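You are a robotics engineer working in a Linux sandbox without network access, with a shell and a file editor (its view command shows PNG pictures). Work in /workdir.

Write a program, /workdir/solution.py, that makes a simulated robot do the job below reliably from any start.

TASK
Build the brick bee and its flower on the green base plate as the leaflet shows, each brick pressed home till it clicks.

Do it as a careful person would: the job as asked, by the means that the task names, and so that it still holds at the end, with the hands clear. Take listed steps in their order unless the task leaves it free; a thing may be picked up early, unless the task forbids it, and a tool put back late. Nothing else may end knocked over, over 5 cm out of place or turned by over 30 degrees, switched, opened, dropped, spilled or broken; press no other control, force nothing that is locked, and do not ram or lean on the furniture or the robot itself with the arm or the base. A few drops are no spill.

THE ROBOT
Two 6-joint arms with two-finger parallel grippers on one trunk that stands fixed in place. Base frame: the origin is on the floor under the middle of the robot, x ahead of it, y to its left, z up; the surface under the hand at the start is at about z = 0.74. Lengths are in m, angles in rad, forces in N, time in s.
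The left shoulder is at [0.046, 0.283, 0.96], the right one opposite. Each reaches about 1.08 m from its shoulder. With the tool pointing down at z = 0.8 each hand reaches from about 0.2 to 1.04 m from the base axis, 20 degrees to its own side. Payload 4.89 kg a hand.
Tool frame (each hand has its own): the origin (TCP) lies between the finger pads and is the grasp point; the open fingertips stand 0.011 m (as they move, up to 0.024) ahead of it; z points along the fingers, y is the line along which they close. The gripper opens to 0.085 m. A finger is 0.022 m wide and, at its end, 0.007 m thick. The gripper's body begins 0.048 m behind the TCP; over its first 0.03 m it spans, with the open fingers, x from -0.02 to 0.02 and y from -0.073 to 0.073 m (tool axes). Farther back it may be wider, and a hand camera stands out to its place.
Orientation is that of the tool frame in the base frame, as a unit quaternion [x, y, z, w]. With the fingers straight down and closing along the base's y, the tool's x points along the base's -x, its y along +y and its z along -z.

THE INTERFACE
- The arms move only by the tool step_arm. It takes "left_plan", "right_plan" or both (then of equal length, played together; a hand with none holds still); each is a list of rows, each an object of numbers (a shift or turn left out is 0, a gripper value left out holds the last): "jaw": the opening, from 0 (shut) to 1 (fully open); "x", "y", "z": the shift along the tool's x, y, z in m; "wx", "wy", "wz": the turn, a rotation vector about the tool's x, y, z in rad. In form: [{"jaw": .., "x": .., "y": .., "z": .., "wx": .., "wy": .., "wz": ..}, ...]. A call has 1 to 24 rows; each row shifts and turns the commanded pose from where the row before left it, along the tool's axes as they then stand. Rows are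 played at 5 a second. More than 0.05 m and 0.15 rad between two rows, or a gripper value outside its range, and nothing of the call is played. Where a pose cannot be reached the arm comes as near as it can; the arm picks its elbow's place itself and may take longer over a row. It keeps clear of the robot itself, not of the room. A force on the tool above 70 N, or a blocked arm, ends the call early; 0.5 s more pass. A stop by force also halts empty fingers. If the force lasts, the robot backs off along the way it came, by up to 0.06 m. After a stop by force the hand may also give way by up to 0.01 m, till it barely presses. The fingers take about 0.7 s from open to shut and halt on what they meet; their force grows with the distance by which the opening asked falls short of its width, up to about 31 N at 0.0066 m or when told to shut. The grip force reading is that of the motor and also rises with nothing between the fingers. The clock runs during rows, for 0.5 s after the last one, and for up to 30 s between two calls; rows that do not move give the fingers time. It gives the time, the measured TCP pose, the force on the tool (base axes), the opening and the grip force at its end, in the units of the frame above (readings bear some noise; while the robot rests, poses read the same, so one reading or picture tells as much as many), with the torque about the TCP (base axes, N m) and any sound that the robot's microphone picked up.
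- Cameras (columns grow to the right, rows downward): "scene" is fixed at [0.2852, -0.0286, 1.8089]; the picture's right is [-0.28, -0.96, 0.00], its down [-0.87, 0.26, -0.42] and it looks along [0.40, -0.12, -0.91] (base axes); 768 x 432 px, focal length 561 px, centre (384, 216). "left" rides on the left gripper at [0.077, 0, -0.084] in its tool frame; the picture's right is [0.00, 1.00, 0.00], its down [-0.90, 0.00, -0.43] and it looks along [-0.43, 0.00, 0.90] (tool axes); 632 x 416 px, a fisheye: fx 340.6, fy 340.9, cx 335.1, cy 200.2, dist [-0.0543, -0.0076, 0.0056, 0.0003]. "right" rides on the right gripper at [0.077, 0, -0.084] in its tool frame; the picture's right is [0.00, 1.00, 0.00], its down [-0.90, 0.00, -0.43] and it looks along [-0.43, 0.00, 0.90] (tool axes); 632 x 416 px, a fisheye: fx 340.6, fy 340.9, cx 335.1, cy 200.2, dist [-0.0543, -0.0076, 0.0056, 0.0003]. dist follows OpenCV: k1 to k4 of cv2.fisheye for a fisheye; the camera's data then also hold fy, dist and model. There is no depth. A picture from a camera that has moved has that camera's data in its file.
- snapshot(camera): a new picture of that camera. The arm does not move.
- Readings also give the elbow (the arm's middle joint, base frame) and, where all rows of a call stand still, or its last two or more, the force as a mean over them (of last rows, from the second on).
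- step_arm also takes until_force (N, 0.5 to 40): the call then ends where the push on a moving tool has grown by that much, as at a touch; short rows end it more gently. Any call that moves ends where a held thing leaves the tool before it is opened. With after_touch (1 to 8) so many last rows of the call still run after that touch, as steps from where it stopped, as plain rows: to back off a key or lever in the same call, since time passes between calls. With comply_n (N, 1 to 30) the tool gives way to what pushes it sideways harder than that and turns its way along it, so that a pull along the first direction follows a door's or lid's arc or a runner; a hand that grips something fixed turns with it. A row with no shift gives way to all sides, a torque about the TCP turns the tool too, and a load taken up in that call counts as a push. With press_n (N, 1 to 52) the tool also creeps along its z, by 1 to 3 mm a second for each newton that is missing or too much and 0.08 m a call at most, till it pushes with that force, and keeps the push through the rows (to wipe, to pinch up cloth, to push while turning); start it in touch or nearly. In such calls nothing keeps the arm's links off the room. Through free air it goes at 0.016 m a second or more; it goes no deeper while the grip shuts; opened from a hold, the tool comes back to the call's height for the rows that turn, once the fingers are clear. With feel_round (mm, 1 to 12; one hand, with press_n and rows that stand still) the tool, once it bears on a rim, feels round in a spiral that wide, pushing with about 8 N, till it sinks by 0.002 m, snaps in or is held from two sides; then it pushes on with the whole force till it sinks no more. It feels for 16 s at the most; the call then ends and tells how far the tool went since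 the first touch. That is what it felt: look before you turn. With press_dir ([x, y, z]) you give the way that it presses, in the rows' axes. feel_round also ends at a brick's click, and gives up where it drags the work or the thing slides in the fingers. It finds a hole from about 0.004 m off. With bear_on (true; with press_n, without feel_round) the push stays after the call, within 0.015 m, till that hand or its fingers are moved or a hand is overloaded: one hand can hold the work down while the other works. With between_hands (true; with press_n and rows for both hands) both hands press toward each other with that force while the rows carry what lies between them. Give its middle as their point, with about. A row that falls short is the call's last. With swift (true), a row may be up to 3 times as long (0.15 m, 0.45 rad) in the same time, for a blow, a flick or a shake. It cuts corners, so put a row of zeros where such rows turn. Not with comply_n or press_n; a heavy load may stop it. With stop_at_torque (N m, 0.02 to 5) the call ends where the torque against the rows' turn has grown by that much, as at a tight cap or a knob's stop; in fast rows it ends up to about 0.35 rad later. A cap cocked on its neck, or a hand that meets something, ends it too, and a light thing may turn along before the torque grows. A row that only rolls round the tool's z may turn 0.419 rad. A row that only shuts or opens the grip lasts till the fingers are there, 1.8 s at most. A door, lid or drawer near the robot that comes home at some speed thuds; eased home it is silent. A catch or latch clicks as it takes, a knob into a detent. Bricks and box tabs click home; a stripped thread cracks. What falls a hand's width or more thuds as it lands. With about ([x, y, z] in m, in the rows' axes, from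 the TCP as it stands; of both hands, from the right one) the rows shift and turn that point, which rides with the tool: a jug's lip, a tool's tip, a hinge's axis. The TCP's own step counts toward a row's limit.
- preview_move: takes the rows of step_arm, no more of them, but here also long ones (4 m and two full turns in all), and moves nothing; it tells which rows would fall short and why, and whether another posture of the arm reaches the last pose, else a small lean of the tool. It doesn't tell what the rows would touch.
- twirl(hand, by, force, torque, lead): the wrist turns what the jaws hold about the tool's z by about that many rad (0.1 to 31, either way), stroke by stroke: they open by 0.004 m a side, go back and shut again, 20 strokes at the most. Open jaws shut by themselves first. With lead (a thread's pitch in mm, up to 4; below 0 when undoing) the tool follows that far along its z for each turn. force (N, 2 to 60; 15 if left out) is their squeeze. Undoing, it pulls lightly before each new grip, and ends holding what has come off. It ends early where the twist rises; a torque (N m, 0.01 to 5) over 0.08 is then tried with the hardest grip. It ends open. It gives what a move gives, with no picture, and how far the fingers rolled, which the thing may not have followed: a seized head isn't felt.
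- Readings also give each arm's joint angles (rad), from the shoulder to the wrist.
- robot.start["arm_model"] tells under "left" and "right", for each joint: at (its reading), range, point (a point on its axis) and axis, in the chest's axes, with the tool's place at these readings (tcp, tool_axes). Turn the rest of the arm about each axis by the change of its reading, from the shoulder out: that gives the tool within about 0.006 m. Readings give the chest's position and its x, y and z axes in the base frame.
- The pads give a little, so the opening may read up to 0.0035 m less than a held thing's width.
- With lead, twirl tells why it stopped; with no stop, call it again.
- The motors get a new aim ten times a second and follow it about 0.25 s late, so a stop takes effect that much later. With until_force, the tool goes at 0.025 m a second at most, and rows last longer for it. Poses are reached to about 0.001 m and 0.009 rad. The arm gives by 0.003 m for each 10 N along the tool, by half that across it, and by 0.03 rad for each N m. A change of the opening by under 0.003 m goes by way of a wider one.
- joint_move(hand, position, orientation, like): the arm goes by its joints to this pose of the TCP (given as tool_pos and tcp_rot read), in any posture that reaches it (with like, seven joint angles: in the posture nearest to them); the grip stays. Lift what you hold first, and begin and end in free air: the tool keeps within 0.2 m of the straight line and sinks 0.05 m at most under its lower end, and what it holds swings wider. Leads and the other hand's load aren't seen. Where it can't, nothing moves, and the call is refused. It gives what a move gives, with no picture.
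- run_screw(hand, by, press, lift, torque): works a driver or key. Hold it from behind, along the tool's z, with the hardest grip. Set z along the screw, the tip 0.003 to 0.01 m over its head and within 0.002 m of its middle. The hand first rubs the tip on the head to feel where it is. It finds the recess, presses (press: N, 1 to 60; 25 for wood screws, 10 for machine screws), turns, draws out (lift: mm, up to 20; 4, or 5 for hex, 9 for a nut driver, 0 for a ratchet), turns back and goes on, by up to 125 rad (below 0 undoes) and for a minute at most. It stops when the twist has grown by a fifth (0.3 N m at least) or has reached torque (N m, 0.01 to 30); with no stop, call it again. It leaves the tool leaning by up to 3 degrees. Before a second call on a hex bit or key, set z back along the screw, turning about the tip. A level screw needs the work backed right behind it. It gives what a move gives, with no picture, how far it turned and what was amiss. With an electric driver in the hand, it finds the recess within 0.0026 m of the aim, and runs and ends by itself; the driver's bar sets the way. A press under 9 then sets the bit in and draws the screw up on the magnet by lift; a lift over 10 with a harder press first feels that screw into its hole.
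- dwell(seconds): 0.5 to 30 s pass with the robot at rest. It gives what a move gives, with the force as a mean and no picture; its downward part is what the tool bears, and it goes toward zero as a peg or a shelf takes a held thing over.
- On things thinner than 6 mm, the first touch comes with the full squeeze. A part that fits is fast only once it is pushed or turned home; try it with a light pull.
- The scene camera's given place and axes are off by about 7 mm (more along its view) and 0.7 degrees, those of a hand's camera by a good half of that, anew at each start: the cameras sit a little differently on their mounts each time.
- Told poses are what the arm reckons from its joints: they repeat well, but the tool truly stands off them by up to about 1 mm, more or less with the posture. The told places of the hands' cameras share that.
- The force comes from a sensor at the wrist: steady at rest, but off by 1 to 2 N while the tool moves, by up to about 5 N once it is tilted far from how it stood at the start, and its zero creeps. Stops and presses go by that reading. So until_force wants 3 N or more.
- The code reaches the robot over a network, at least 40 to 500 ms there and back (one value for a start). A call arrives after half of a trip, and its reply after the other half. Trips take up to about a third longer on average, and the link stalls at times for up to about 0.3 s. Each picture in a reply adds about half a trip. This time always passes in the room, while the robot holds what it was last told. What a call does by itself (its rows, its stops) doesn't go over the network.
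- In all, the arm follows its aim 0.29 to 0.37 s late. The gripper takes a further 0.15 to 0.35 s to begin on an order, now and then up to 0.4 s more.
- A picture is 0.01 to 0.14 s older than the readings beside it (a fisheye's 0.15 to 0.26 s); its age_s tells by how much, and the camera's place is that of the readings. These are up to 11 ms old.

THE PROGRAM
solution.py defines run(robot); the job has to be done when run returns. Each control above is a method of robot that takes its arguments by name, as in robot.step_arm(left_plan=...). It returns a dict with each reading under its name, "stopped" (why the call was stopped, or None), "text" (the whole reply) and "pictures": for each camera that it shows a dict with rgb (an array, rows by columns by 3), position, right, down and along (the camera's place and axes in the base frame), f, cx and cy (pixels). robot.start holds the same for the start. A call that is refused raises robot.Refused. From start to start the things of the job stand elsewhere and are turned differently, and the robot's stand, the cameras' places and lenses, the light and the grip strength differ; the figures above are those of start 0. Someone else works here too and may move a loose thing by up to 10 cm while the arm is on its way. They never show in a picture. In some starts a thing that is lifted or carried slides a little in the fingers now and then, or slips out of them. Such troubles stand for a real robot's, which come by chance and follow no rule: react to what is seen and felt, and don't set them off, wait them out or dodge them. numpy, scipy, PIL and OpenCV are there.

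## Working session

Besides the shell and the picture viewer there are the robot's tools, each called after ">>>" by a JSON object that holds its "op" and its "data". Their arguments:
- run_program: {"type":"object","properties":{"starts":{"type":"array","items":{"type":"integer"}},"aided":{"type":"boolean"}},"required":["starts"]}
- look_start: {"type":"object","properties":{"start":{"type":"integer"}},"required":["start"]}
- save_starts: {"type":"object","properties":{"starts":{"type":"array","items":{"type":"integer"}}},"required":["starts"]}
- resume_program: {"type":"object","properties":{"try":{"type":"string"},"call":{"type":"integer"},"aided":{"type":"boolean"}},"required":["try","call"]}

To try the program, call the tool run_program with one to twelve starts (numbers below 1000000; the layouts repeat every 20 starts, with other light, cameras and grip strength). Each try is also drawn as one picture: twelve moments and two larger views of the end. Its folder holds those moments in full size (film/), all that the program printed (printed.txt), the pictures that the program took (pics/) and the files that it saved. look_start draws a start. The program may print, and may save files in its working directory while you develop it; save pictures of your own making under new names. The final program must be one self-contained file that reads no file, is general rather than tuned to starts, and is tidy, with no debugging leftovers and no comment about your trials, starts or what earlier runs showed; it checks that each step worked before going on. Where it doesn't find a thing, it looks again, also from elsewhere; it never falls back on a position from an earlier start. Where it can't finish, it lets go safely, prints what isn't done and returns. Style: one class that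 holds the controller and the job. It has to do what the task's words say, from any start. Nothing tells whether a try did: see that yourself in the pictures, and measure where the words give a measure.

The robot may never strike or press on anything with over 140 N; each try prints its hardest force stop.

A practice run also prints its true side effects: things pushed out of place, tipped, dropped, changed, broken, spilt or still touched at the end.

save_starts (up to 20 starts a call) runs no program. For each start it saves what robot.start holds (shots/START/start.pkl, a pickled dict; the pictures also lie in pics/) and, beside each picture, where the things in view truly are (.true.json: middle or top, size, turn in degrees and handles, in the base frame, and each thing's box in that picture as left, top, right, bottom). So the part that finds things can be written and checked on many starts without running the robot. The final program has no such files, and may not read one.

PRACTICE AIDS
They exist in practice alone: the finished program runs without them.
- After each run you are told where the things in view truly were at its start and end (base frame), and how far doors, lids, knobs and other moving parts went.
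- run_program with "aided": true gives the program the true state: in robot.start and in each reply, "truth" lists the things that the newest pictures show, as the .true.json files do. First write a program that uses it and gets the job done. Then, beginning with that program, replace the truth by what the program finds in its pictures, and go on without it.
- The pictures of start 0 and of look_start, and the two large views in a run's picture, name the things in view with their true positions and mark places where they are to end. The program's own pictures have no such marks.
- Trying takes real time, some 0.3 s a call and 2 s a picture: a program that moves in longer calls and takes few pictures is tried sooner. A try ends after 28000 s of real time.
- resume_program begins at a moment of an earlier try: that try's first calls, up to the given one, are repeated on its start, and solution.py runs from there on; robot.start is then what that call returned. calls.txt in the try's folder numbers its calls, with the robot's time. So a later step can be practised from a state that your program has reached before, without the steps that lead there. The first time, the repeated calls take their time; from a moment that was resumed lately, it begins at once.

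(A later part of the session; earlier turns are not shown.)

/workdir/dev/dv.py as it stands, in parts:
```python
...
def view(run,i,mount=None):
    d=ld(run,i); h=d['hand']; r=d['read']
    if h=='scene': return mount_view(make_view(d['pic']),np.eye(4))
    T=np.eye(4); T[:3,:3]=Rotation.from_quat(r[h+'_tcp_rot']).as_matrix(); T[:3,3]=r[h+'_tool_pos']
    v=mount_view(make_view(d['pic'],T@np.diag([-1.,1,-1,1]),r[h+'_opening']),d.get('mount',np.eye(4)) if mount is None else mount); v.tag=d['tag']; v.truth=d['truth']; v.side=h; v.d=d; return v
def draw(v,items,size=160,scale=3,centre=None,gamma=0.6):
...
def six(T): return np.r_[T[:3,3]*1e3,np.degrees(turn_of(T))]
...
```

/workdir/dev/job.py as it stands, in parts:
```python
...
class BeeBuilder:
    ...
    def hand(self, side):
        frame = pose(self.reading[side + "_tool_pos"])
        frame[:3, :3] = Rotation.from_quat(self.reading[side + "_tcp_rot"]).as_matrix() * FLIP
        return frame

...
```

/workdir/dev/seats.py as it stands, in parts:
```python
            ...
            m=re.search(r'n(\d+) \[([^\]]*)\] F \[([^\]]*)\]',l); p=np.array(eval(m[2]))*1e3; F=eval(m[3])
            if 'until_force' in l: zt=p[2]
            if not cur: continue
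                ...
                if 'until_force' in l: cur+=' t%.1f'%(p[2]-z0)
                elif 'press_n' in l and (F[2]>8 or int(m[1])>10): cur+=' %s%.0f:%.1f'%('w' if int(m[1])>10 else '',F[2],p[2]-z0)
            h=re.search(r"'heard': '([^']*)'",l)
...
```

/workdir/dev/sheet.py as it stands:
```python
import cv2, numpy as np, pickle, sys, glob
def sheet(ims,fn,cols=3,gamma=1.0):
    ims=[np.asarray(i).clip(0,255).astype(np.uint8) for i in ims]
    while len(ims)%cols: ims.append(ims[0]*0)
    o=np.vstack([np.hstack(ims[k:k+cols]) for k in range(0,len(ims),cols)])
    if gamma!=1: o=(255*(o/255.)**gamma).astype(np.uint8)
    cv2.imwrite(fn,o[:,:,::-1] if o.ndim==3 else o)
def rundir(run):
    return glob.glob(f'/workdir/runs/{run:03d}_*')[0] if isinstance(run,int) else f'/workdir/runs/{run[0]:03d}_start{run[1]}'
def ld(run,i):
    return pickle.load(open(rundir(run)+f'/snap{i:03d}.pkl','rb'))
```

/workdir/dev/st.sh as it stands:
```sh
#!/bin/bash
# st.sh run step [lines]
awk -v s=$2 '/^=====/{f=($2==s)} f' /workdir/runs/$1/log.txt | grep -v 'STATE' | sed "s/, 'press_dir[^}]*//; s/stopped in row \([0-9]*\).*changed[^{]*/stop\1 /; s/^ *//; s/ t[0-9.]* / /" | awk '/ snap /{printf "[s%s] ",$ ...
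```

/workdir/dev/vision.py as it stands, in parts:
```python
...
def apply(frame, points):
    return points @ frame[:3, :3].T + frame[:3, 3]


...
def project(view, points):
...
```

```bash
cd /workdir; f() { sed "s/'until_force'/u/; s/'press_n'/p/; s/stopped in row \([0-9]*\).*limit at/LIMIT/" | cut -c1-150; };  dev/st.sh 021_start87 18 1,200 | grep -v -E '1\.0[12][0-9]*\] F' | sed -n 1,42p | f; echo; dev/st.sh 021_start68 16 1,200 | grep -v -E '1\.0[12][0-9]*\] F' | sed -n 1,40p | f
```

```text
===== 18 brown sloped brick
#569 l n15 [0.5313, 0.1545, 0.8017] F [0.6, -0.1, 0.2] o 0.0385   
[s156] pick left True [0, 0, 0] tilt 0 2.5 q 0.5785 moved <-0.14 -0.00 0.04 | -0.0 0.3 -0.4>
#571 l n9 [0.5333, 0.1549, 0.7783] F [-0.1, -0.1, 0.7] o 0.0385 {u: 6}  
#572 l n3 [0.5334, 0.155, 0.7754] F [-0.2, 0.3, 0.2] o 0.0385   
#573 l n1 [0.5334, 0.155, 0.7755] F [-0.1, 0.4, 0.8] o 0.0315   
#574 l n4 [0.5325, 0.1541, 0.8098] F [0.0, 0.2, -0.6] o 0.0315   
[s157] held q 0.6297 <0.64 0.38 0.07 | -0.0 0.1 0.5> free 0.6314 <0.40 0.29 0.29 | -0.3 0.3 0.5> 
#576 l n13 [0.709, 0.0319, 0.8849] F [-0.2, -0.2, 0.2] o 0.0315   
[s158] held q 0.3983 <0.20 0.41 0.04 | -0.0 0.0 -0.1> free 0.5192 <1.44 0.39 -4.11 | -0.2 4.1 -0.4> SLID
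model q 0.6713 <1.39 1.20 0.22 | -0.0 0.0 -0.4>
#578 l n8 [0.7103, 0.031, 0.8667] F [-0.2, 1.1, -0.4] o 0.0315 {u: 6}  
[s159] held q 0.5254 <-0.18 -0.06 0.01 | -0.0 -0.0 0.6> free 0.5235 <-0.91 -0.34 0.78 | -0.4 -0.1 0.4> 
model q 0.6915 <-0.10 -0.13 0.01 | -0.0 -0.0 -0.0>
#580 l n3 [0.71, 0.028, 0.866] F [-0.2, 0.7, -0.1] o 0.0315   
#581 l n3 [0.711, 0.0278, 0.8658] F [-0.3, 0.7, 0.0] o 0.0315   
OFF <-0.65 -0.17 6.23 | -0.1 0.3 0.3>
#582 l n6 [0.7107, 0.0276, 0.8595] F [-0.2, 0.1, 0.9] o 0.0315 {u: 3} stop6 
#583 l n8 [0.7108, 0.0277, 0.8593] F [-2.2, 2.8, 23.8] o 0.0315 {p: 23.0}  
#584 l n8 [0.7108, 0.0275, 0.8595] F [-0.1, 0.0, 2.4] o 0.0315 {p: 2.0}  
HOME <-0.96 0.16 -0.09 | -0.1 0.5 0.3>
#585 l n1 [0.7108, 0.0274, 0.8594] F [0.0, 0.1, -0.2] o 0.0385   
#586 l n4 [0.7116, 0.0253, 0.8853] F [0.3, 0.0, -0.2] o 0.0385   
#587 l n1 [0.7116, 0.0253, 0.8852] F [-0.3, 0.1, -0.1] o 0.0   
#588 l n4 [0.7059, 0.0387, 0.8748] F [0.4, 0.1, 0.2] o 0.0   
#589 l n8 [0.7056, 0.0383, 0.8658] F [0.3, 0.0, 0.0] o 0.0 {u: 3} stop8 
FELT -2.178 1
#590 l n8 [0.7042, 0.039, 0.8619] F [-4.7, -0.3, 38.3] o 0.0 {p: 36.2}  {'heard': 'click'}
THUMB -6.078 0 
#591 l n8 [0.7052, 0.0386, 0.8625] F [-0.6, 0.6, 2.8] o 0.0 {p: 2.2}  
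#592 l n4 [0.7064, 0.0387, 0.8761] F [0.1, 0.4, 0.1] o 0.0   
TROUBLE
#593 l n2 [0.7053, 0.0379, 0.9396] F [-0.2, 0.4, -0.5] o 0.0   
[s172] #622 l n18 [0.7257, 0.0072, 0.9061] F [-0.4, 0.6, -0.2] o 0.0853   
[s173] base q 0.5832 <-3.21 0.38 -0.84 | 0.1 0.1 0.3>
#624 l n6 [0.7145, 0.0388, 0.8939] F [0.4, 0.1, -0.3] o 0.0853   
[s174] #626 l n10 [0.7143, 0.0312, 0.8932] F [-0.2, 0.9, 0.2] o 0.0853   
[s175] examine brown [36.05 32.30] -> brown sloped brick 0.6151 152.2 <708.09 31.72 819.64 | 0.9 -0.6 113.5> tilt 1
#628 l n7 [0.7091, 0.0276, 0.882] F [-0.3, 0.1, 0.2] o 0.0387   
[s176] pick left True [0, 14, 0] tilt 0 2.5 q 0.4384 moved <-0.20 -0.05 -0.00 | 0.0 -0.0 0.1>
#630 l n9 [0.709, 0.0277, 0.8577] F [-0.3, 0.1, 0.2] o 0.0387 {u: 6}  
#631 l n3 [0.7088, 0.0289, 0.8556] F [-0.4, -0.2, 0.1] o 0.0385   

===== 16 black 2x2 plate
#459 l n9 [0.572, -0.2696, 0.8204] F [-0.2, 0.3, 0.6] o 0.0847   
[s117] #461 l n10 [0.5705, -0.2776, 0.8189] F [0.4, 0.7, 0.5] o 0.0847   
[s118] examine black [35.52 33.62] -> black 2x2 plate 0.7177 274 <565.40 -274.70 749.57 | -0.0 0.1 71.0> tilt 0
#463 l n4 [0.5657, -0.2751, 0.7993] F [0.5, 0.5, 0.9] o 0.0385   
[s119] pick left True [0, 0, 0] tilt 0 0 q 0.6248 moved <0.59 0.09 -0.25 | 0.2 0.1 -0.1>
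#465 l n9 [0.5659, -0.2748, 0.7757] F [0.2, 0.1, 1.0] o 0.0385 {u: 6}  
#466 l n3 [0.566, -0.2751, 0.7738] F [0.3, 0.2, 0.7] o 0.0385   
#467 l n1 [0.566, -0.2751, 0.7738] F [0.3, 0.3, 0.7] o 0.0315   
#468 l n4 [0.5657, -0.2749, 0.8088] F [0.0, 0.2, 0.3] o 0.0315   
[s120] held q 0.6477 <0.89 -0.09 -0.00 | 0.0 -0.0 0.0> free 0.6849 <1.40 0.20 -0.58 | 1.9 -0.9 0.5> 
#470 l n11 [0.7289, -0.1083, 0.8794] F [-0.1, 0.2, 0.3] o 0.0315   
[s121] held q 0.5324 <0.81 -0.54 0.01 | 0.0 -0.0 -0.5> free 0.5475 <1.39 -0.39 -0.63 | 1.4 -0.6 0.1> 
model q 0.6437 <-4.31 -1.09 -0.11 | 0.0 0.0 0.1>
#472 l n9 [0.7268, -0.1033, 0.8587] F [0.1, 0.5, 0.9] o 0.0315 {u: 6}  
#473 l n5 [0.7268, -0.1032, 0.8547] F [0.2, -0.1, 1.4] o 0.0315 {u: 3} stop5 
#474 l n1 [0.7268, -0.1032, 0.8547] F [0.1, 0.0, 1.0] o 0.0347   
#475 l n3 [0.7266, -0.1031, 0.8637] F [0.4, 0.0, 0.1] o 0.0347   
#476 l n1 [0.7266, -0.1031, 0.8637] F [0.2, 0.2, 0.3] o 0.0287   
#477 l n8 [0.7267, -0.1033, 0.8606] F [0.1, 0.4, 1.4] o 0.0287 {u: 3} stop5 
#478 l n1 [0.7258, -0.1039, 0.864] F [-3.6, -1.0, 7.0] o 0.0088   {'heard': 'pop'}
SLIPPED <725.80 -103.90 864.00 | -0.3 -0.2 -72.3>
TROUBLE
#479 l n2 [0.7281, -0.1029, 0.8924] F [1.3, -0.4, -0.8] o 0.0  stopped in row 2 (left hand): the held thing left the tool; the commanded pose is now t
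[s134] #508 r n15 [0.7368, -0.1336, 0.8958] F [1.5, -0.6, 0.0] o 0.0851   
[s135] base q 0.5278 <-1.37 1.55 -0.12 | -0.2 0.4 0.2>
#510 r n6 [0.7322, -0.1016, 0.8995] F [1.3, -0.2, 0.3] o 0.0851   
[s136] #512 r n10 [0.7332, -0.1105, 0.901] F [1.1, 0.5, 0.0] o 0.0851   
[s137] examine black [35.52 33.62] -> black 2x2 plate 0.6541 225.8 <733.11 -101.79 828.62 | -4.0 13.9 17.7> tilt 14
#514 r n9 [0.7464, -0.0982, 0.8829] F [1.6, 0.0, 0.3] o 0.0287   
[s138] pick right True [0, 0, 0] tilt 0 2.5 q 0.5953 moved <-0.31 0.16 -0.07 | -0.0 -0.2 0.0>
#516 r n9 [0.7398, -0.099, 0.8599] F [1.3, 0.1, 0.2] o 0.0287 {u: 6}  
#517 r n3 [0.7401, -0.1005, 0.8579] F [1.9, 0.2, 0.4] o 0.0287   
#518 r n3 [0.7399, -0.0992, 0.858] F [1.5, -0.1, 0.3] o 0.0287   
#519 r n1 [0.74, -0.0994, 0.8583] F [1.5, -1.0, 1.0] o 0.0252   
#520 r n4 [0.7464, -0.0973, 0.8921] F [1.2, 0.5, -1.2] o 0.0252   
[s139] held q 0.5913 <0.49 0.12 -0.06 | 0.0 -0.0 -0.1> free 0.5771 <1.54 0.11 -1.51 | 0.1 -0.4 -0.2> 
#522 r n14 [0.7266, -0.1029, 0.8864] F [1.3, -0.3, -1.2] o 0.0252   
[s140] held q 0.5875 <-0.56 0.22 -0.19 | -0.0 0.0 -0.1> free 0.5941 <0.17 0.16 -1.32 | -0.2 -0.3 -0.1> 
model q 0.1234 <11.53 -7.60 0.03 | -0.0 0.0 -2.3>
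```

```bash
cd /workdir; f() { sed "s/'until_force'/u/; s/'press_n'/p/; s/stopped in row \([0-9]*\).*limit at/LIMIT/" | cut -c1-140; }; dev/st.sh 021_start68 16 1,400 | grep -v -E '1\.0[12][0-9]*\] F' | sed -n 41,66p | f; cd dev; python3 - <<'E'
from dv import *
sheet([view((21,68),i).rgb for i in (121,135,138,139,140,154)],'../tmp/a.png',3,0.75)
E
```

```text
set down 0 <600.05 -148.30 780.14 | 0.0 0.0 0.0>
#524 r n14 [0.6036, -0.1464, 0.8553] F [-1.6, -0.6, 4.2] o 0.0252  LIMIT 77 N (the readings are from after th {'heard': 'c
#525 r n9 [0.6037, -0.1465, 0.8553] F [1.4, 1.0, 1.2] o 0.0252 {u: 3} stop3 {'stops so far': '1, the hardest at 77 N'}
#526 r n1 [0.6046, -0.1471, 0.8554] F [1.3, 0.0, 0.4] o 0.0455   {'stops so far': '1, the hardest at 77 N'}
#527 r n7 [0.6044, -0.1469, 0.9149] F [0.9, -0.3, 0.1] o 0.0455   {'stops so far': '1, the hardest at 77 N'}
TROUBLE
[s153] #558 r n15 [0.7386, -0.134, 0.8948] F [1.4, -0.1, 0.4] o 0.0851   {'stops so far': '1, the hardest at 77 N'}
[s154] base q 0.03075 <4.68 -13.53 1.47 | -0.2 0.4 7.1>
#560 r n6 [0.6044, -0.1776, 0.8994] F [1.6, 0.0, 0.2] o 0.0851   {'stops so far': '1, the hardest at 77 N'}
[s155] base q 0.5869 <1.86 -141.88 0.23 | -0.2 0.3 -19.3>
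#562 r n6 [0.611, -0.1418, 0.9004] F [1.4, -0.3, -0.2] o 0.0851   {'stops so far': '1, the hardest at 77 N'}
[s156] #564 r n10 [0.6108, -0.1506, 0.9] F [1.6, 0.0, 0.4] o 0.0851   {'stops so far': '1, the hardest at 77 N'}
[s157] examine black [35.52 33.62] -> black 2x2 plate 0.6403 191.7 <603.62 -145.99 825.26 | 1.6 0.9 -0.6> tilt 2
#566 r n18 [0.6043, -0.1473, 0.8816] F [1.5, -0.3, 0.5] o 0.029   {'stops so far': '1, the hardest at 77 N'}
[s158] pick right True [29, 29, 0] tilt 0 2.5 q 0.6413 moved <-0.23 -0.13 -0.12 | 0.2 -0.2 0.2>
#568 r n9 [0.6041, -0.1475, 0.8563] F [1.8, -0.1, 0.7] o 0.029 {u: 6}  {'stops so far': '1, the hardest at 77 N'}
#569 r n3 [0.604, -0.1459, 0.8553] F [1.5, -0.2, 0.4] o 0.029   {'stops so far': '1, the hardest at 77 N'}
#570 r n1 [0.6039, -0.146, 0.8561] F [0.8, -0.4, 1.7] o 0.0255   {'stops so far': '1, the hardest at 77 N'}
#571 r n4 [0.6041, -0.1467, 0.8903] F [1.5, 0.0, -2.1] o 0.0255   {'stops so far': '1, the hardest at 77 N'}
[s159] held q 0.517 <-0.43 0.31 -0.05 | -0.0 -0.0 -0.4> free 0.5406 <-0.44 0.43 -0.56 | 0.4 -1.4 -0.8> 
#573 r n3 [0.6031, -0.1466, 0.8866] F [1.2, -0.1, -1.4] o 0.0255   {'stops so far': '1, the hardest at 77 N'}
[s160] held q 0.5188 <-0.32 -0.15 -0.04 | 0.0 -0.0 -0.2> free 0.5408 <-0.50 -0.04 -0.73 | 0.2 -1.4 -0.6> 
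model q 0.05414 <-0.77 -5.24 0.07 | -0.0 0.0 -0.0>
set down 0 <599.61 6.20 780.23 | 0.0 0.0 0.0>
#575 r n17 [0.6019, 0.0057, 0.8555] F [2.0, -0.8, 3.0] o 0.0252  LIMIT 92 N (the readings are from after th {'heard': 'pop
#576 r n9 [0.6019, 0.0057, 0.8555] F [1.4, -0.7, 0.9] o 0.0252 {u: 3} stop3 {'stops so far': '2, the hardest at 92 N'}
```

View /workdir/tmp/a.png

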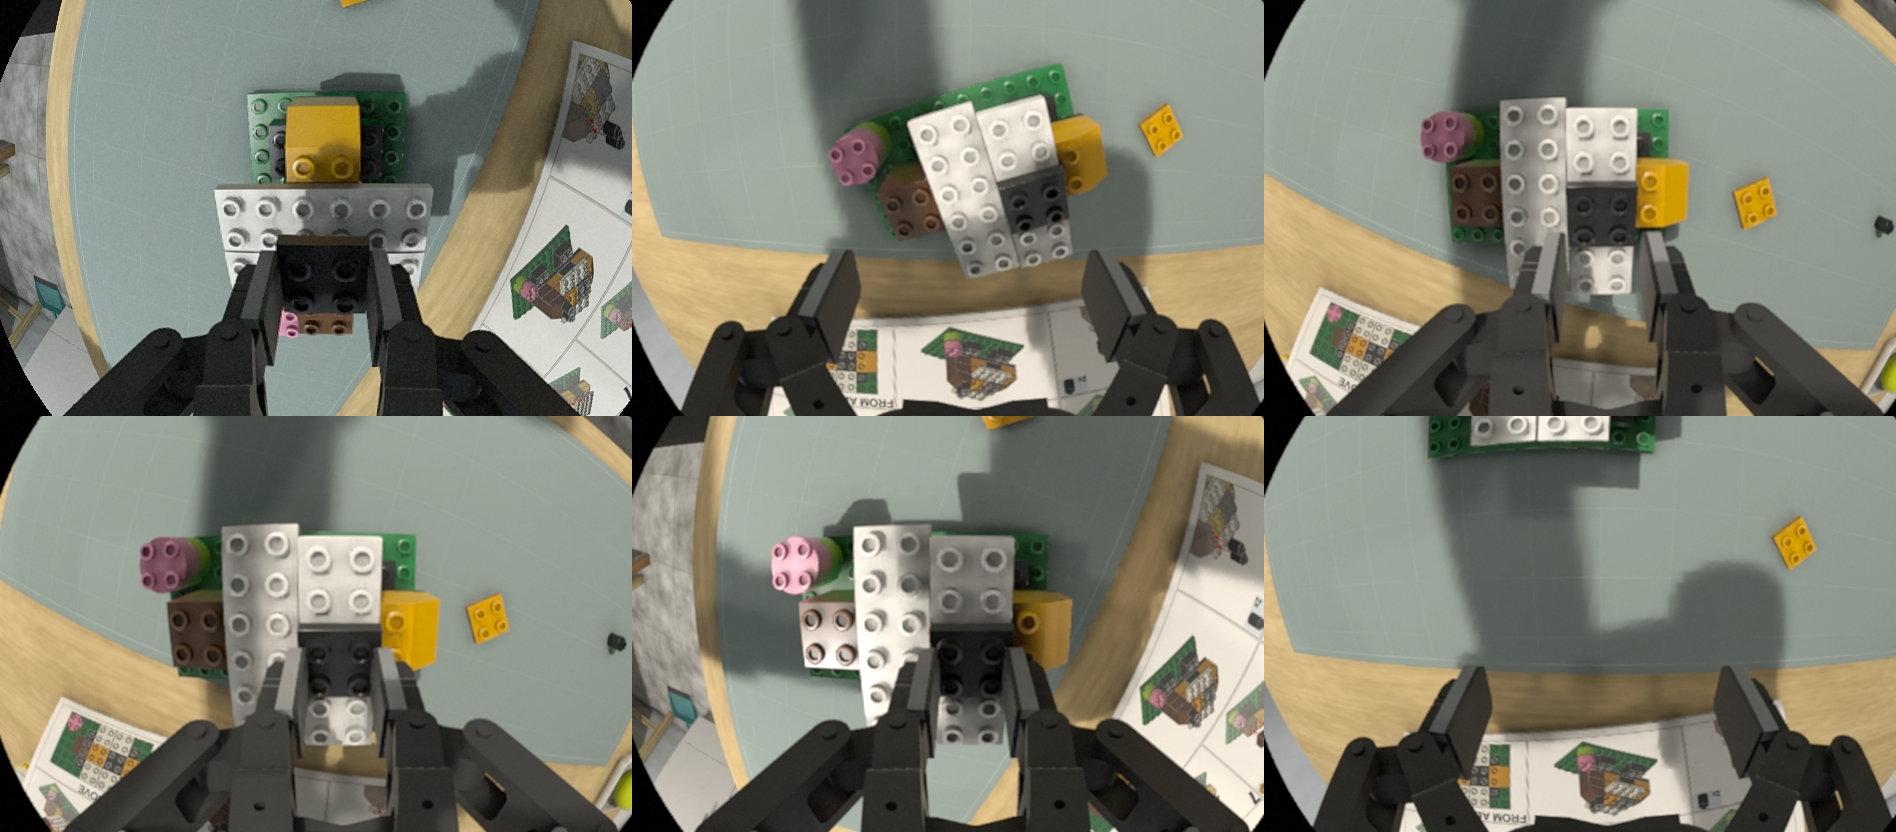

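```bash
cd /workdir; python3 dev/seats.py 021_ | awk '/--/ || /w.*w|>|pop/ || $1==18 || $1==10' | pr -2 -t -w 160; python3 dev/seats.py 021_ | awk '/w/{w++} /t[0-9]/{n++} END{print w,n}'; for s in 76 81 62 50; do dev/st.sh 021_start$s 18 1,60 | grep 'held q' | cut -c1-130; done; grep -h FELT runs/021_start{76,81,50,62}/log.txt | awk '{printf "%.1f ",$2}'
```

```text
-- /021_start50									10 (0.4 0.4) t6.2 22:3.8 w5:4.0 22:3.7 w4:3.3 22:-0.4* |
 7 (0.4 -0.0) t2.6 22:-0.5 |* -0.3>-0.9						18 (-0.1 0.5) t4.4 22:3.4 w5:2.1 23:-0.7 |* 0.0>-1.9
10 (0.4 0.3) t4.7 24:3.6 w4:3.3 23:-0.4* |					19 (-0.0 -0.3) t2.9 16:2.6 w6:2.8 16:2.7 w3:-0.7 15:-1.9* |
18 (-0.5 0.3) t3.7 13:-1.2* |							20 (-0.3 0.3) t3.6 16:3.4 w4:3.5 17:3.3 w1:-0.5 15:-1.0* |
-- /021_start62									-- /021_start81
10 (0.0 0.4) t4.3 24:4.0 w4:3.4 24:-0.2* |					10 (0.3 0.4) t4.4 25:3.4 w6:2.2 25:-1.0* |
11 (0.0 0.5) t2.9 23:0.0 |* -0.1>-0.9						12 (-0.2 0.1) t3.1 22:-0.4*, pop |* -0.0>-0.8
17 (0.2 -0.6) t5.3 24:4.3 w6:4.3 24:4.1 w6:2.1 24:-1.3* |			18 (0.1 -0.3) t2.0 23:-3.8 |* -0.9>-2.2
18 (-0.5 0.3) t3.2 24:-0.3 |* 0.2>-2.0						20 (-0.6 -0.6) t2.5 16:2.1 w6:2.1 16:2.0 w3:-1.5 15:-2.1* |
-- /021_start68									-- /021_start87
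 6 (-0.3 -0.1) t4.4 22:4.0 w7:2.7 24:-0.4**pop |* -0.2>-0.8			 2 (0.6 0.4) t4.4 31:3.6 w3:2.6 30:-0.6 |* -0.3>-0.8
 7 (0.3 0.0) t3.4 25:-0.1**pop |* -0.5>-0.8					 8 (-0.1 -0.5) t3.3 22:-0.0**pop |* -0.3>-1.0
10 (-0.1 0.1) t3.3 23:0.1 |* -0.6>-1.7						 9 (-0.3 0.5) t3.7 23:3.3 w4:2.2 23:-1.0**pop |* -0.5>-1.1
13 (-0.5 0.3) t1.9 23:-0.9 |* -0.8>-1.5						10 (0.0 -0.3) t4.2 22:3.7 w5:2.7 23:-0.3* |
-- /021_start76									18 (-0.7 -0.2) t-0.1 24:-0.3 |* -2.2>-6.1
37 118
[s130] held q 0.5047 <0.29 -0.23 -0.05 | 0.0 -0.1 0.3> free 0.5193 <0.49 -0.26 -0.01 | 0.0 -1.0 0.1> 
[s131] held q 0.4326 <0.37 0.25 -0.02 | 0.0 -0.0 -0.0> free 0.4359 <0.75 0.31 -0.31 | 0.2 -0.4 0.1> 
[s132] held q 0.2633 <1.10 0.21 0.09 | -0.0 0.1 0.2> free 0.5211 <1.66 0.13 0.42 | 0.2 -5.1 0.2> SLID
[s138] held q 0.4367 <1.34 -0.46 0.09 | 0.0 0.1 -1.6> free 0.5302 <0.11 -0.30 -1.07 | 0.2 4.9 -1.2> SLID
[s139] held q 0.59 <-1.02 -0.25 -0.09 | 0.0 0.0 -0.6> free 0.5948 <-0.89 0.32 -0.36 | 1.3 0.1 -0.2> 
[s140] held q 0.6059 <0.11 -0.02 0.09 | 0.0 0.0 -0.3> free 0.6149 <-1.01 0.23 1.22 | 0.7 -0.0 0.2> 
[s148] held q 0.5657 <0.45 -0.68 -0.00 | 0.0 -0.0 0.0> free 0.5675 <0.55 -0.64 -0.04 | 0.3 -0.2 0.1> 
[s149] held q 0.4682 <-0.06 0.16 -0.06 | 0.0 -0.0 0.3> free 0.4756 <0.22 0.20 -0.39 | 0.1 -0.1 0.4> 
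[s150] held q 0.4422 <0.10 0.10 -0.03 | 0.0 -0.0 0.2> free 0.5598 <1.56 -0.04 -0.00 | -0.2 -3.6 -0.0> SLID
[s130] held q 0.5003 <0.24 -0.32 0.01 | 0.0 0.0 0.1> free 0.5365 <0.53 -0.27 -0.98 | 0.2 1.5 0.2> 
[s131] held q 0.3739 <-0.10 0.13 0.03 | 0.0 0.0 0.0> free 0.4316 <0.92 0.35 -4.62 | -0.0 5.3 -0.0> 
[s132] held q 0.3992 <-0.31 -0.11 -0.10 | -0.0 -0.0 -0.1> free 0.4059 <0.93 0.01 -1.50 | 0.2 -0.5 -0.2> 
0.0 -0.5 -0.7 -0.7 -0.5 -0.7 -0.7 -0.0 -0.9 -0.3 -0.4 -0.3 -0.4 -0.2 -0.4 -0.3 -0.3 -0.7 -0.6 -0.5 -0.5 -0.6 -0.1 0.2 -0.4 -0.5 -0.2 -0.3 -0.3 -0.6 
```

```bash
cd /workdir/dev; python3 - <<'E'
from dv import *
ims=[];ims2=[]
for run,i in (((21,76),130),((21,76),131),((21,76),132),((21,87),157),((21,87),158),((21,50),131)):
    v=view(run,i); sh,p=v.d['held']
    c=project(v,apply(v.hand,-0.02*Z))
    ims.append(draw(v,[],125,2.4,c)); ims2.append(draw(v,[([(sh,I)],v.hand@p,())],125,2.4,c)); print(six(p))
sheet(ims+ims2,'../tmp/a.png',6)
E
./st.sh 021_start76 18 1,60 | sed -n '/s131/,/^OFF/p' | cut -c1-120
```

```text
[  3.24   0.   -31.49  -0.2    0.06  -0.14]
[  3.53  -0.23 -31.54  -0.18  -0.07   0.15]
[  3.9    0.02 -31.56  -0.17  -0.08   0.13]
[  2.66   0.   -35.91  -0.08   0.06  -0.26]
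[  3.31   0.37 -35.84  -0.12   0.12   0.25]
[  3.4   -0.32 -31.27   0.19   0.15   0.31]
[s131] held q 0.4326 <0.37 0.25 -0.02 | 0.0 -0.0 -0.0> free 0.4359 <0.75 0.31 -0.31 | 0.2 -0.4 0.1> 
model q 0.6415 <-1.38 -0.44 0.22 | -0.0 0.0 0.0>
#489 l n8 [0.6224, -0.1322, 0.859] F [0.0, -0.4, 0.3] o 0.0317 {'until_force': 6}  
[s132] held q 0.2633 <1.10 0.21 0.09 | -0.0 0.1 0.2> free 0.5211 <1.66 0.13 0.42 | 0.2 -5.1 0.2> SLID
model q 0.6821 <0.05 0.03 -0.23 | -0.0 0.0 0.0>
#491 l n3 [0.6211, -0.1329, 0.8585] F [0.1, -0.3, 0.4] o 0.0317   
#492 l n3 [0.6224, -0.1319, 0.857] F [-0.1, -1.4, 0.4] o 0.0317   
OFF <-0.14 0.53 5.94 | -0.2 0.2 0.2>
```

View /workdir/tmp/a.png

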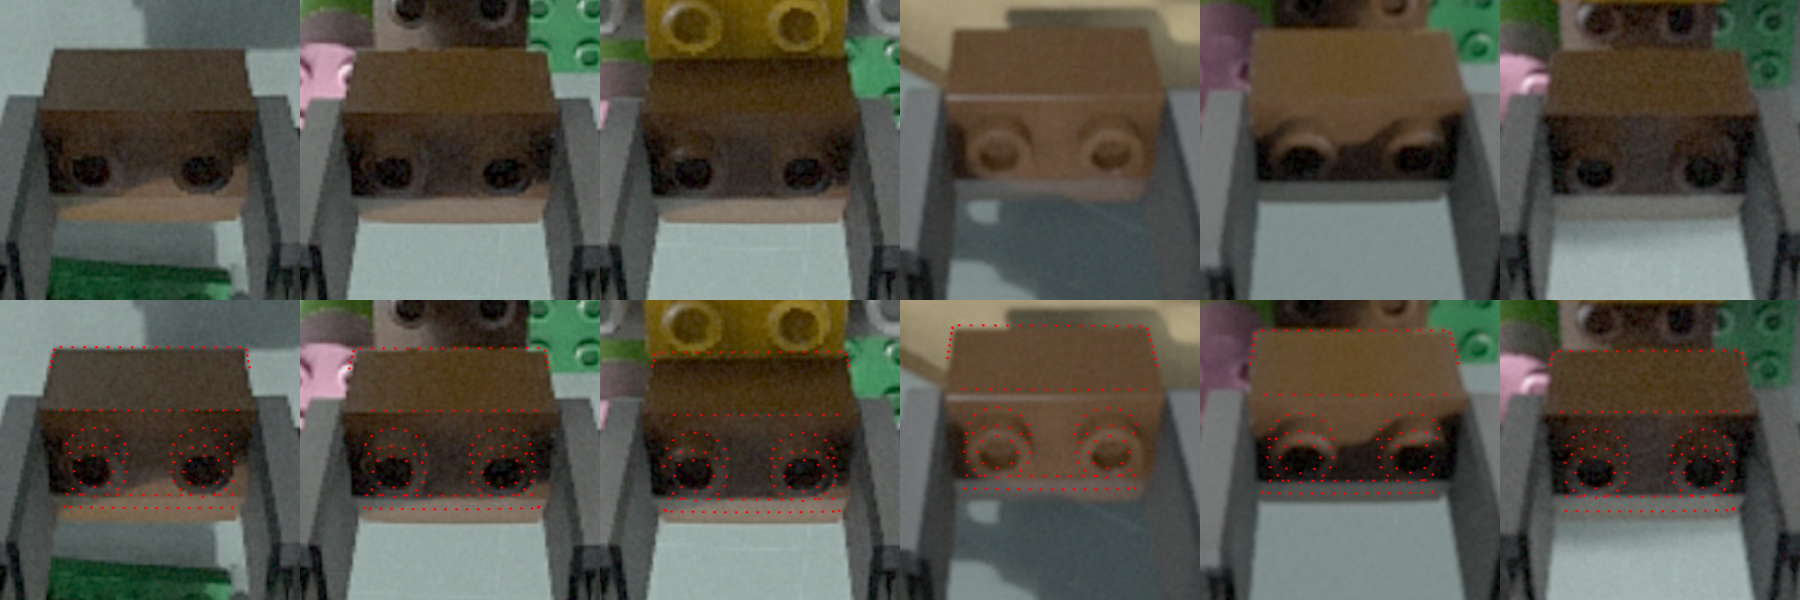

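```bash
cd /workdir/dev; ls -la; wc -l vision.py job.py bee.py; cat mk.sh ed.py debug.py lg.sh st.sh
```

```text
total 388
drwxr-xr-x 3 agent agent  4096 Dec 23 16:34 .
drwxr-xr-x 8 agent agent  4096 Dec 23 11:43 ..
drwxr-xr-x 2 agent agent  4096 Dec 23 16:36 __pycache__
-rw-r--r-- 1 agent agent 69932 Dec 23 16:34 bee.py
-rw-r--r-- 1 agent agent  2787 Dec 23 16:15 debug.py
-rw-r--r-- 1 agent agent  2513 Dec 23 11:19 devlib.py
-rw-r--r-- 1 agent agent  1755 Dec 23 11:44 dv.py
-rw-r--r-- 1 agent agent 10537 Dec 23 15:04 e1.py
-rw-r--r-- 1 agent agent  5815 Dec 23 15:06 e2.py
-rw-r--r-- 1 agent agent  1051 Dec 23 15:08 e3.py
-rw-r--r-- 1 agent agent   584 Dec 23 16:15 e4.py
-rw-r--r-- 1 agent agent  6754 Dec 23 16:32 e5.py
-rw-r--r-- 1 agent agent  1150 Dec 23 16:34 e6.py
-rw-r--r-- 1 agent agent   411 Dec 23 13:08 ed.py
-rw-r--r-- 1 agent agent   454 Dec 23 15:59 exp.py
-rw-r--r-- 1 agent agent 45378 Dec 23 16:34 job.py
-rw-r--r-- 1 agent agent 30701 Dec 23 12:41 job_v1.py
-rw-r--r-- 1 agent agent 39949 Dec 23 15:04 job_v2.py
-rwxr-xr-x 1 agent agent   329 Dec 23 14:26 lg.sh
-rwxr-xr-x 1 agent agent    78 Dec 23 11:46 mk.sh
-rw-r--r-- 1 agent agent   397 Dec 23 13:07 off.py
-rw-r--r-- 1 agent agent  1903 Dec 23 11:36 ortho.py
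-rw-r--r-- 1 agent agent  1363 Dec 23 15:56 seats.py
-rw-r--r-- 1 agent agent   602 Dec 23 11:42 sheet.py
-rwxr-xr-x 1 agent agent   306 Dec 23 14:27 st.sh
-rw-r--r-- 1 agent agent   105 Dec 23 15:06 stub.py
-rw-r--r-- 1 agent agent  1158 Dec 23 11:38 t1.py
-rw-r--r-- 1 agent agent   893 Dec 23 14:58 t10.py
-rw-r--r-- 1 agent agent  1174 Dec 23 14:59 t11.py
-rw-r--r-- 1 agent agent  1228 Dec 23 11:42 t2.py
-rw-r--r-- 1 agent agent  1466 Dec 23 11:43 t3.py
-rw-r--r-- 1 agent agent   531 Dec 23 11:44 t4.py
-rw-r--r-- 1 agent agent  1567 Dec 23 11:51 t5.py
-rw-r--r-- 1 agent agent  1015 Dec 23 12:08 t6.py
-rw-r--r-- 1 agent agent  1242 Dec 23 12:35 t7.py
-rw-r--r-- 1 agent agent   496 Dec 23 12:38 t8.py
-rw-r--r-- 1 agent agent   388 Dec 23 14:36 t9.py
-rw-r--r-- 1 agent agent 24552 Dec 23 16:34 vision.py
-rw-r--r-- 1 agent agent 24180 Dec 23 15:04 vision_v2.py
   544 vision.py
   883 job.py
  1429 bee.py
  2856 total
#!/bin/bash
cd /workdir/dev; (cat vision.py; echo; echo; cat job.py) > bee.py
class Ed:
    def __init__(s,f): s.f=f; s.t=open(f).read()
    def rep(s,a,b):
        assert s.t.count(a)==1,(s.t.count(a),a)
        s.t=s.t.replace(a,b); s.w()
    def between(s,a,b,new):
        assert s.t.count(a)==1,(s.t.count(a),a)
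        i=s.t.index(a); k=s.t.index(b,i); s.t=s.t[:i]+new+s.t[k:]; s.w()
    def w(s): open(s.f,'w').write(s.t)
J=Ed('/workdir/dev/job.py'); V=Ed('/workdir/dev/vision.py')
import os
os.environ['OPENBLAS_NUM_THREADS']='1'
import sys, pickle, time, traceback
import numpy as np, cv2
cv2.setNumThreads(1)
import bee
from bee import *
def fmt(w):
    if isinstance(w,np.ndarray):
        if w.shape==(4,4):
            y=yaw_of(w); return '<%.2f %.2f %.2f | %.1f %.1f %.1f>'%(*(w[:3,3]*1e3),*np.degrees(turn_of(w@pose(turn=-y*Z))[:2]),np.degrees(y))
        return '['+' '.join('%.2f'%x for x in w.ravel())+']'
    if isinstance(w,(float,np.floating)): return '%.4g'%w
    return str(w)
class Proxy:
    def __init__(s,robot,log):
        s.r=robot; s.start=robot.start; s.Refused=robot.Refused; s.log=log; s.n=0; s.pic=None
    def __getattr__(s,name):
        def f(**k):
            r=getattr(s.r,name)(**k); s.n+=1
            if name=='snapshot':
                s.pic=r
                if r.get('heard'): print('WARN snapshot heard',r['heard'],file=s.log)
            else:
                h='left' if 'left_plan' in k or k.get('hand')=='left' else 'right'
                o={a:b for a,b in k.items() if 'plan' not in a}
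                ex={a[:60]:b for a,b in r.items() if not a.startswith(('left_','right_','chest','stopped')) and 'allow' not in a and a not in('t','text','pictures','truth')}
                print('   #%d t%.1f %s n%d'%(s.n,r['t'],h[0],len(k.get(h+'_plan',[]))),r[h+'_tool_pos'],'F',r[h+'_contact_force'],'o',r[h+'_opening'],o or '',(r['stopped'] or '')[:110],ex or '',file=s.log)
            return r
        return f
STATE=('arms','mounts','level','base','table','spots','built','held')
class Debug(BeeBuilder):
    def __init__(s,robot,state=None,survey=False):
        s.log=open('log.txt','w',buffering=1); s.k=0
        if state:
            st=pickle.load(open(state,'rb')); s.measure_arm=lambda side: None
        super().__init__(Proxy(robot,s.log))
        if state:
            del s.measure_arm
            s.__dict__.update(st); s.reading=robot.start; s.prepare=s.resurvey if survey else (lambda: None)
            s.built=s.built[:1]+[(sh,next(p[2] for p in PLAN if np.allclose(p[2],at))) for sh,at in s.built[1:]]
    def note(s,*w): print(*map(fmt,w),file=s.log)
    def save(s):
        pickle.dump({k:v for k,v in s.__dict__.items() if k not in('robot','log','k','prepare')},open('state%d.pkl'%s.robot.n,'wb')); s.note('STATE',s.robot.n,'cpu',time.process_time())
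    def look(s,camera):
        v=super().look(camera); r=s.robot.pic
        pickle.dump(dict(pic=r['pictures'][camera],hand=camera,tag='',truth=r.get('truth'),mount=s.mounts[camera],base=s.base,built=list(s.built),level=s.level,held=(s.held.shape,s.held.pose) if s.held else None,read={k:v for k,v in s.reading.items() if k not in('pictures','truth')}),open('snap%03d.pkl'%s.k,'wb'))
        s.note('   #%d snap'%s.robot.n,s.k); s.k+=1
        return v
#!/bin/bash
# summary of a run's logs
R=${1:-$(ls /workdir/runs | tail -1 | cut -c1-3)}; for d in /workdir/runs/${R}_*; do echo "--- $(basename $d) $(grep -c '^=====' $d/log.txt) $(tail -1 $d/printed.txt | cut -c1-100)"; awk '/^=====/{st=$2} /SLID|SLIP|NO CLICK|TROUBLE|DRAW|WARN/{print st": "$0}' $d/log.txt | cut -c1-170; done
#!/bin/bash
# st.sh run step [lines]
awk -v s=$2 '/^=====/{f=($2==s)} f' /workdir/runs/$1/log.txt | grep -v 'STATE' | sed "s/, 'press_dir[^}]*//; s/stopped in row \([0-9]*\).*changed[^{]*/stop\1 /; s/^ *//; s/ t[0-9.]* / /" | awk '/ snap /{printf "[s%s] ",$3; next} 1' | cut -c1-190 | sed -n "${3:-1,60}p"
```

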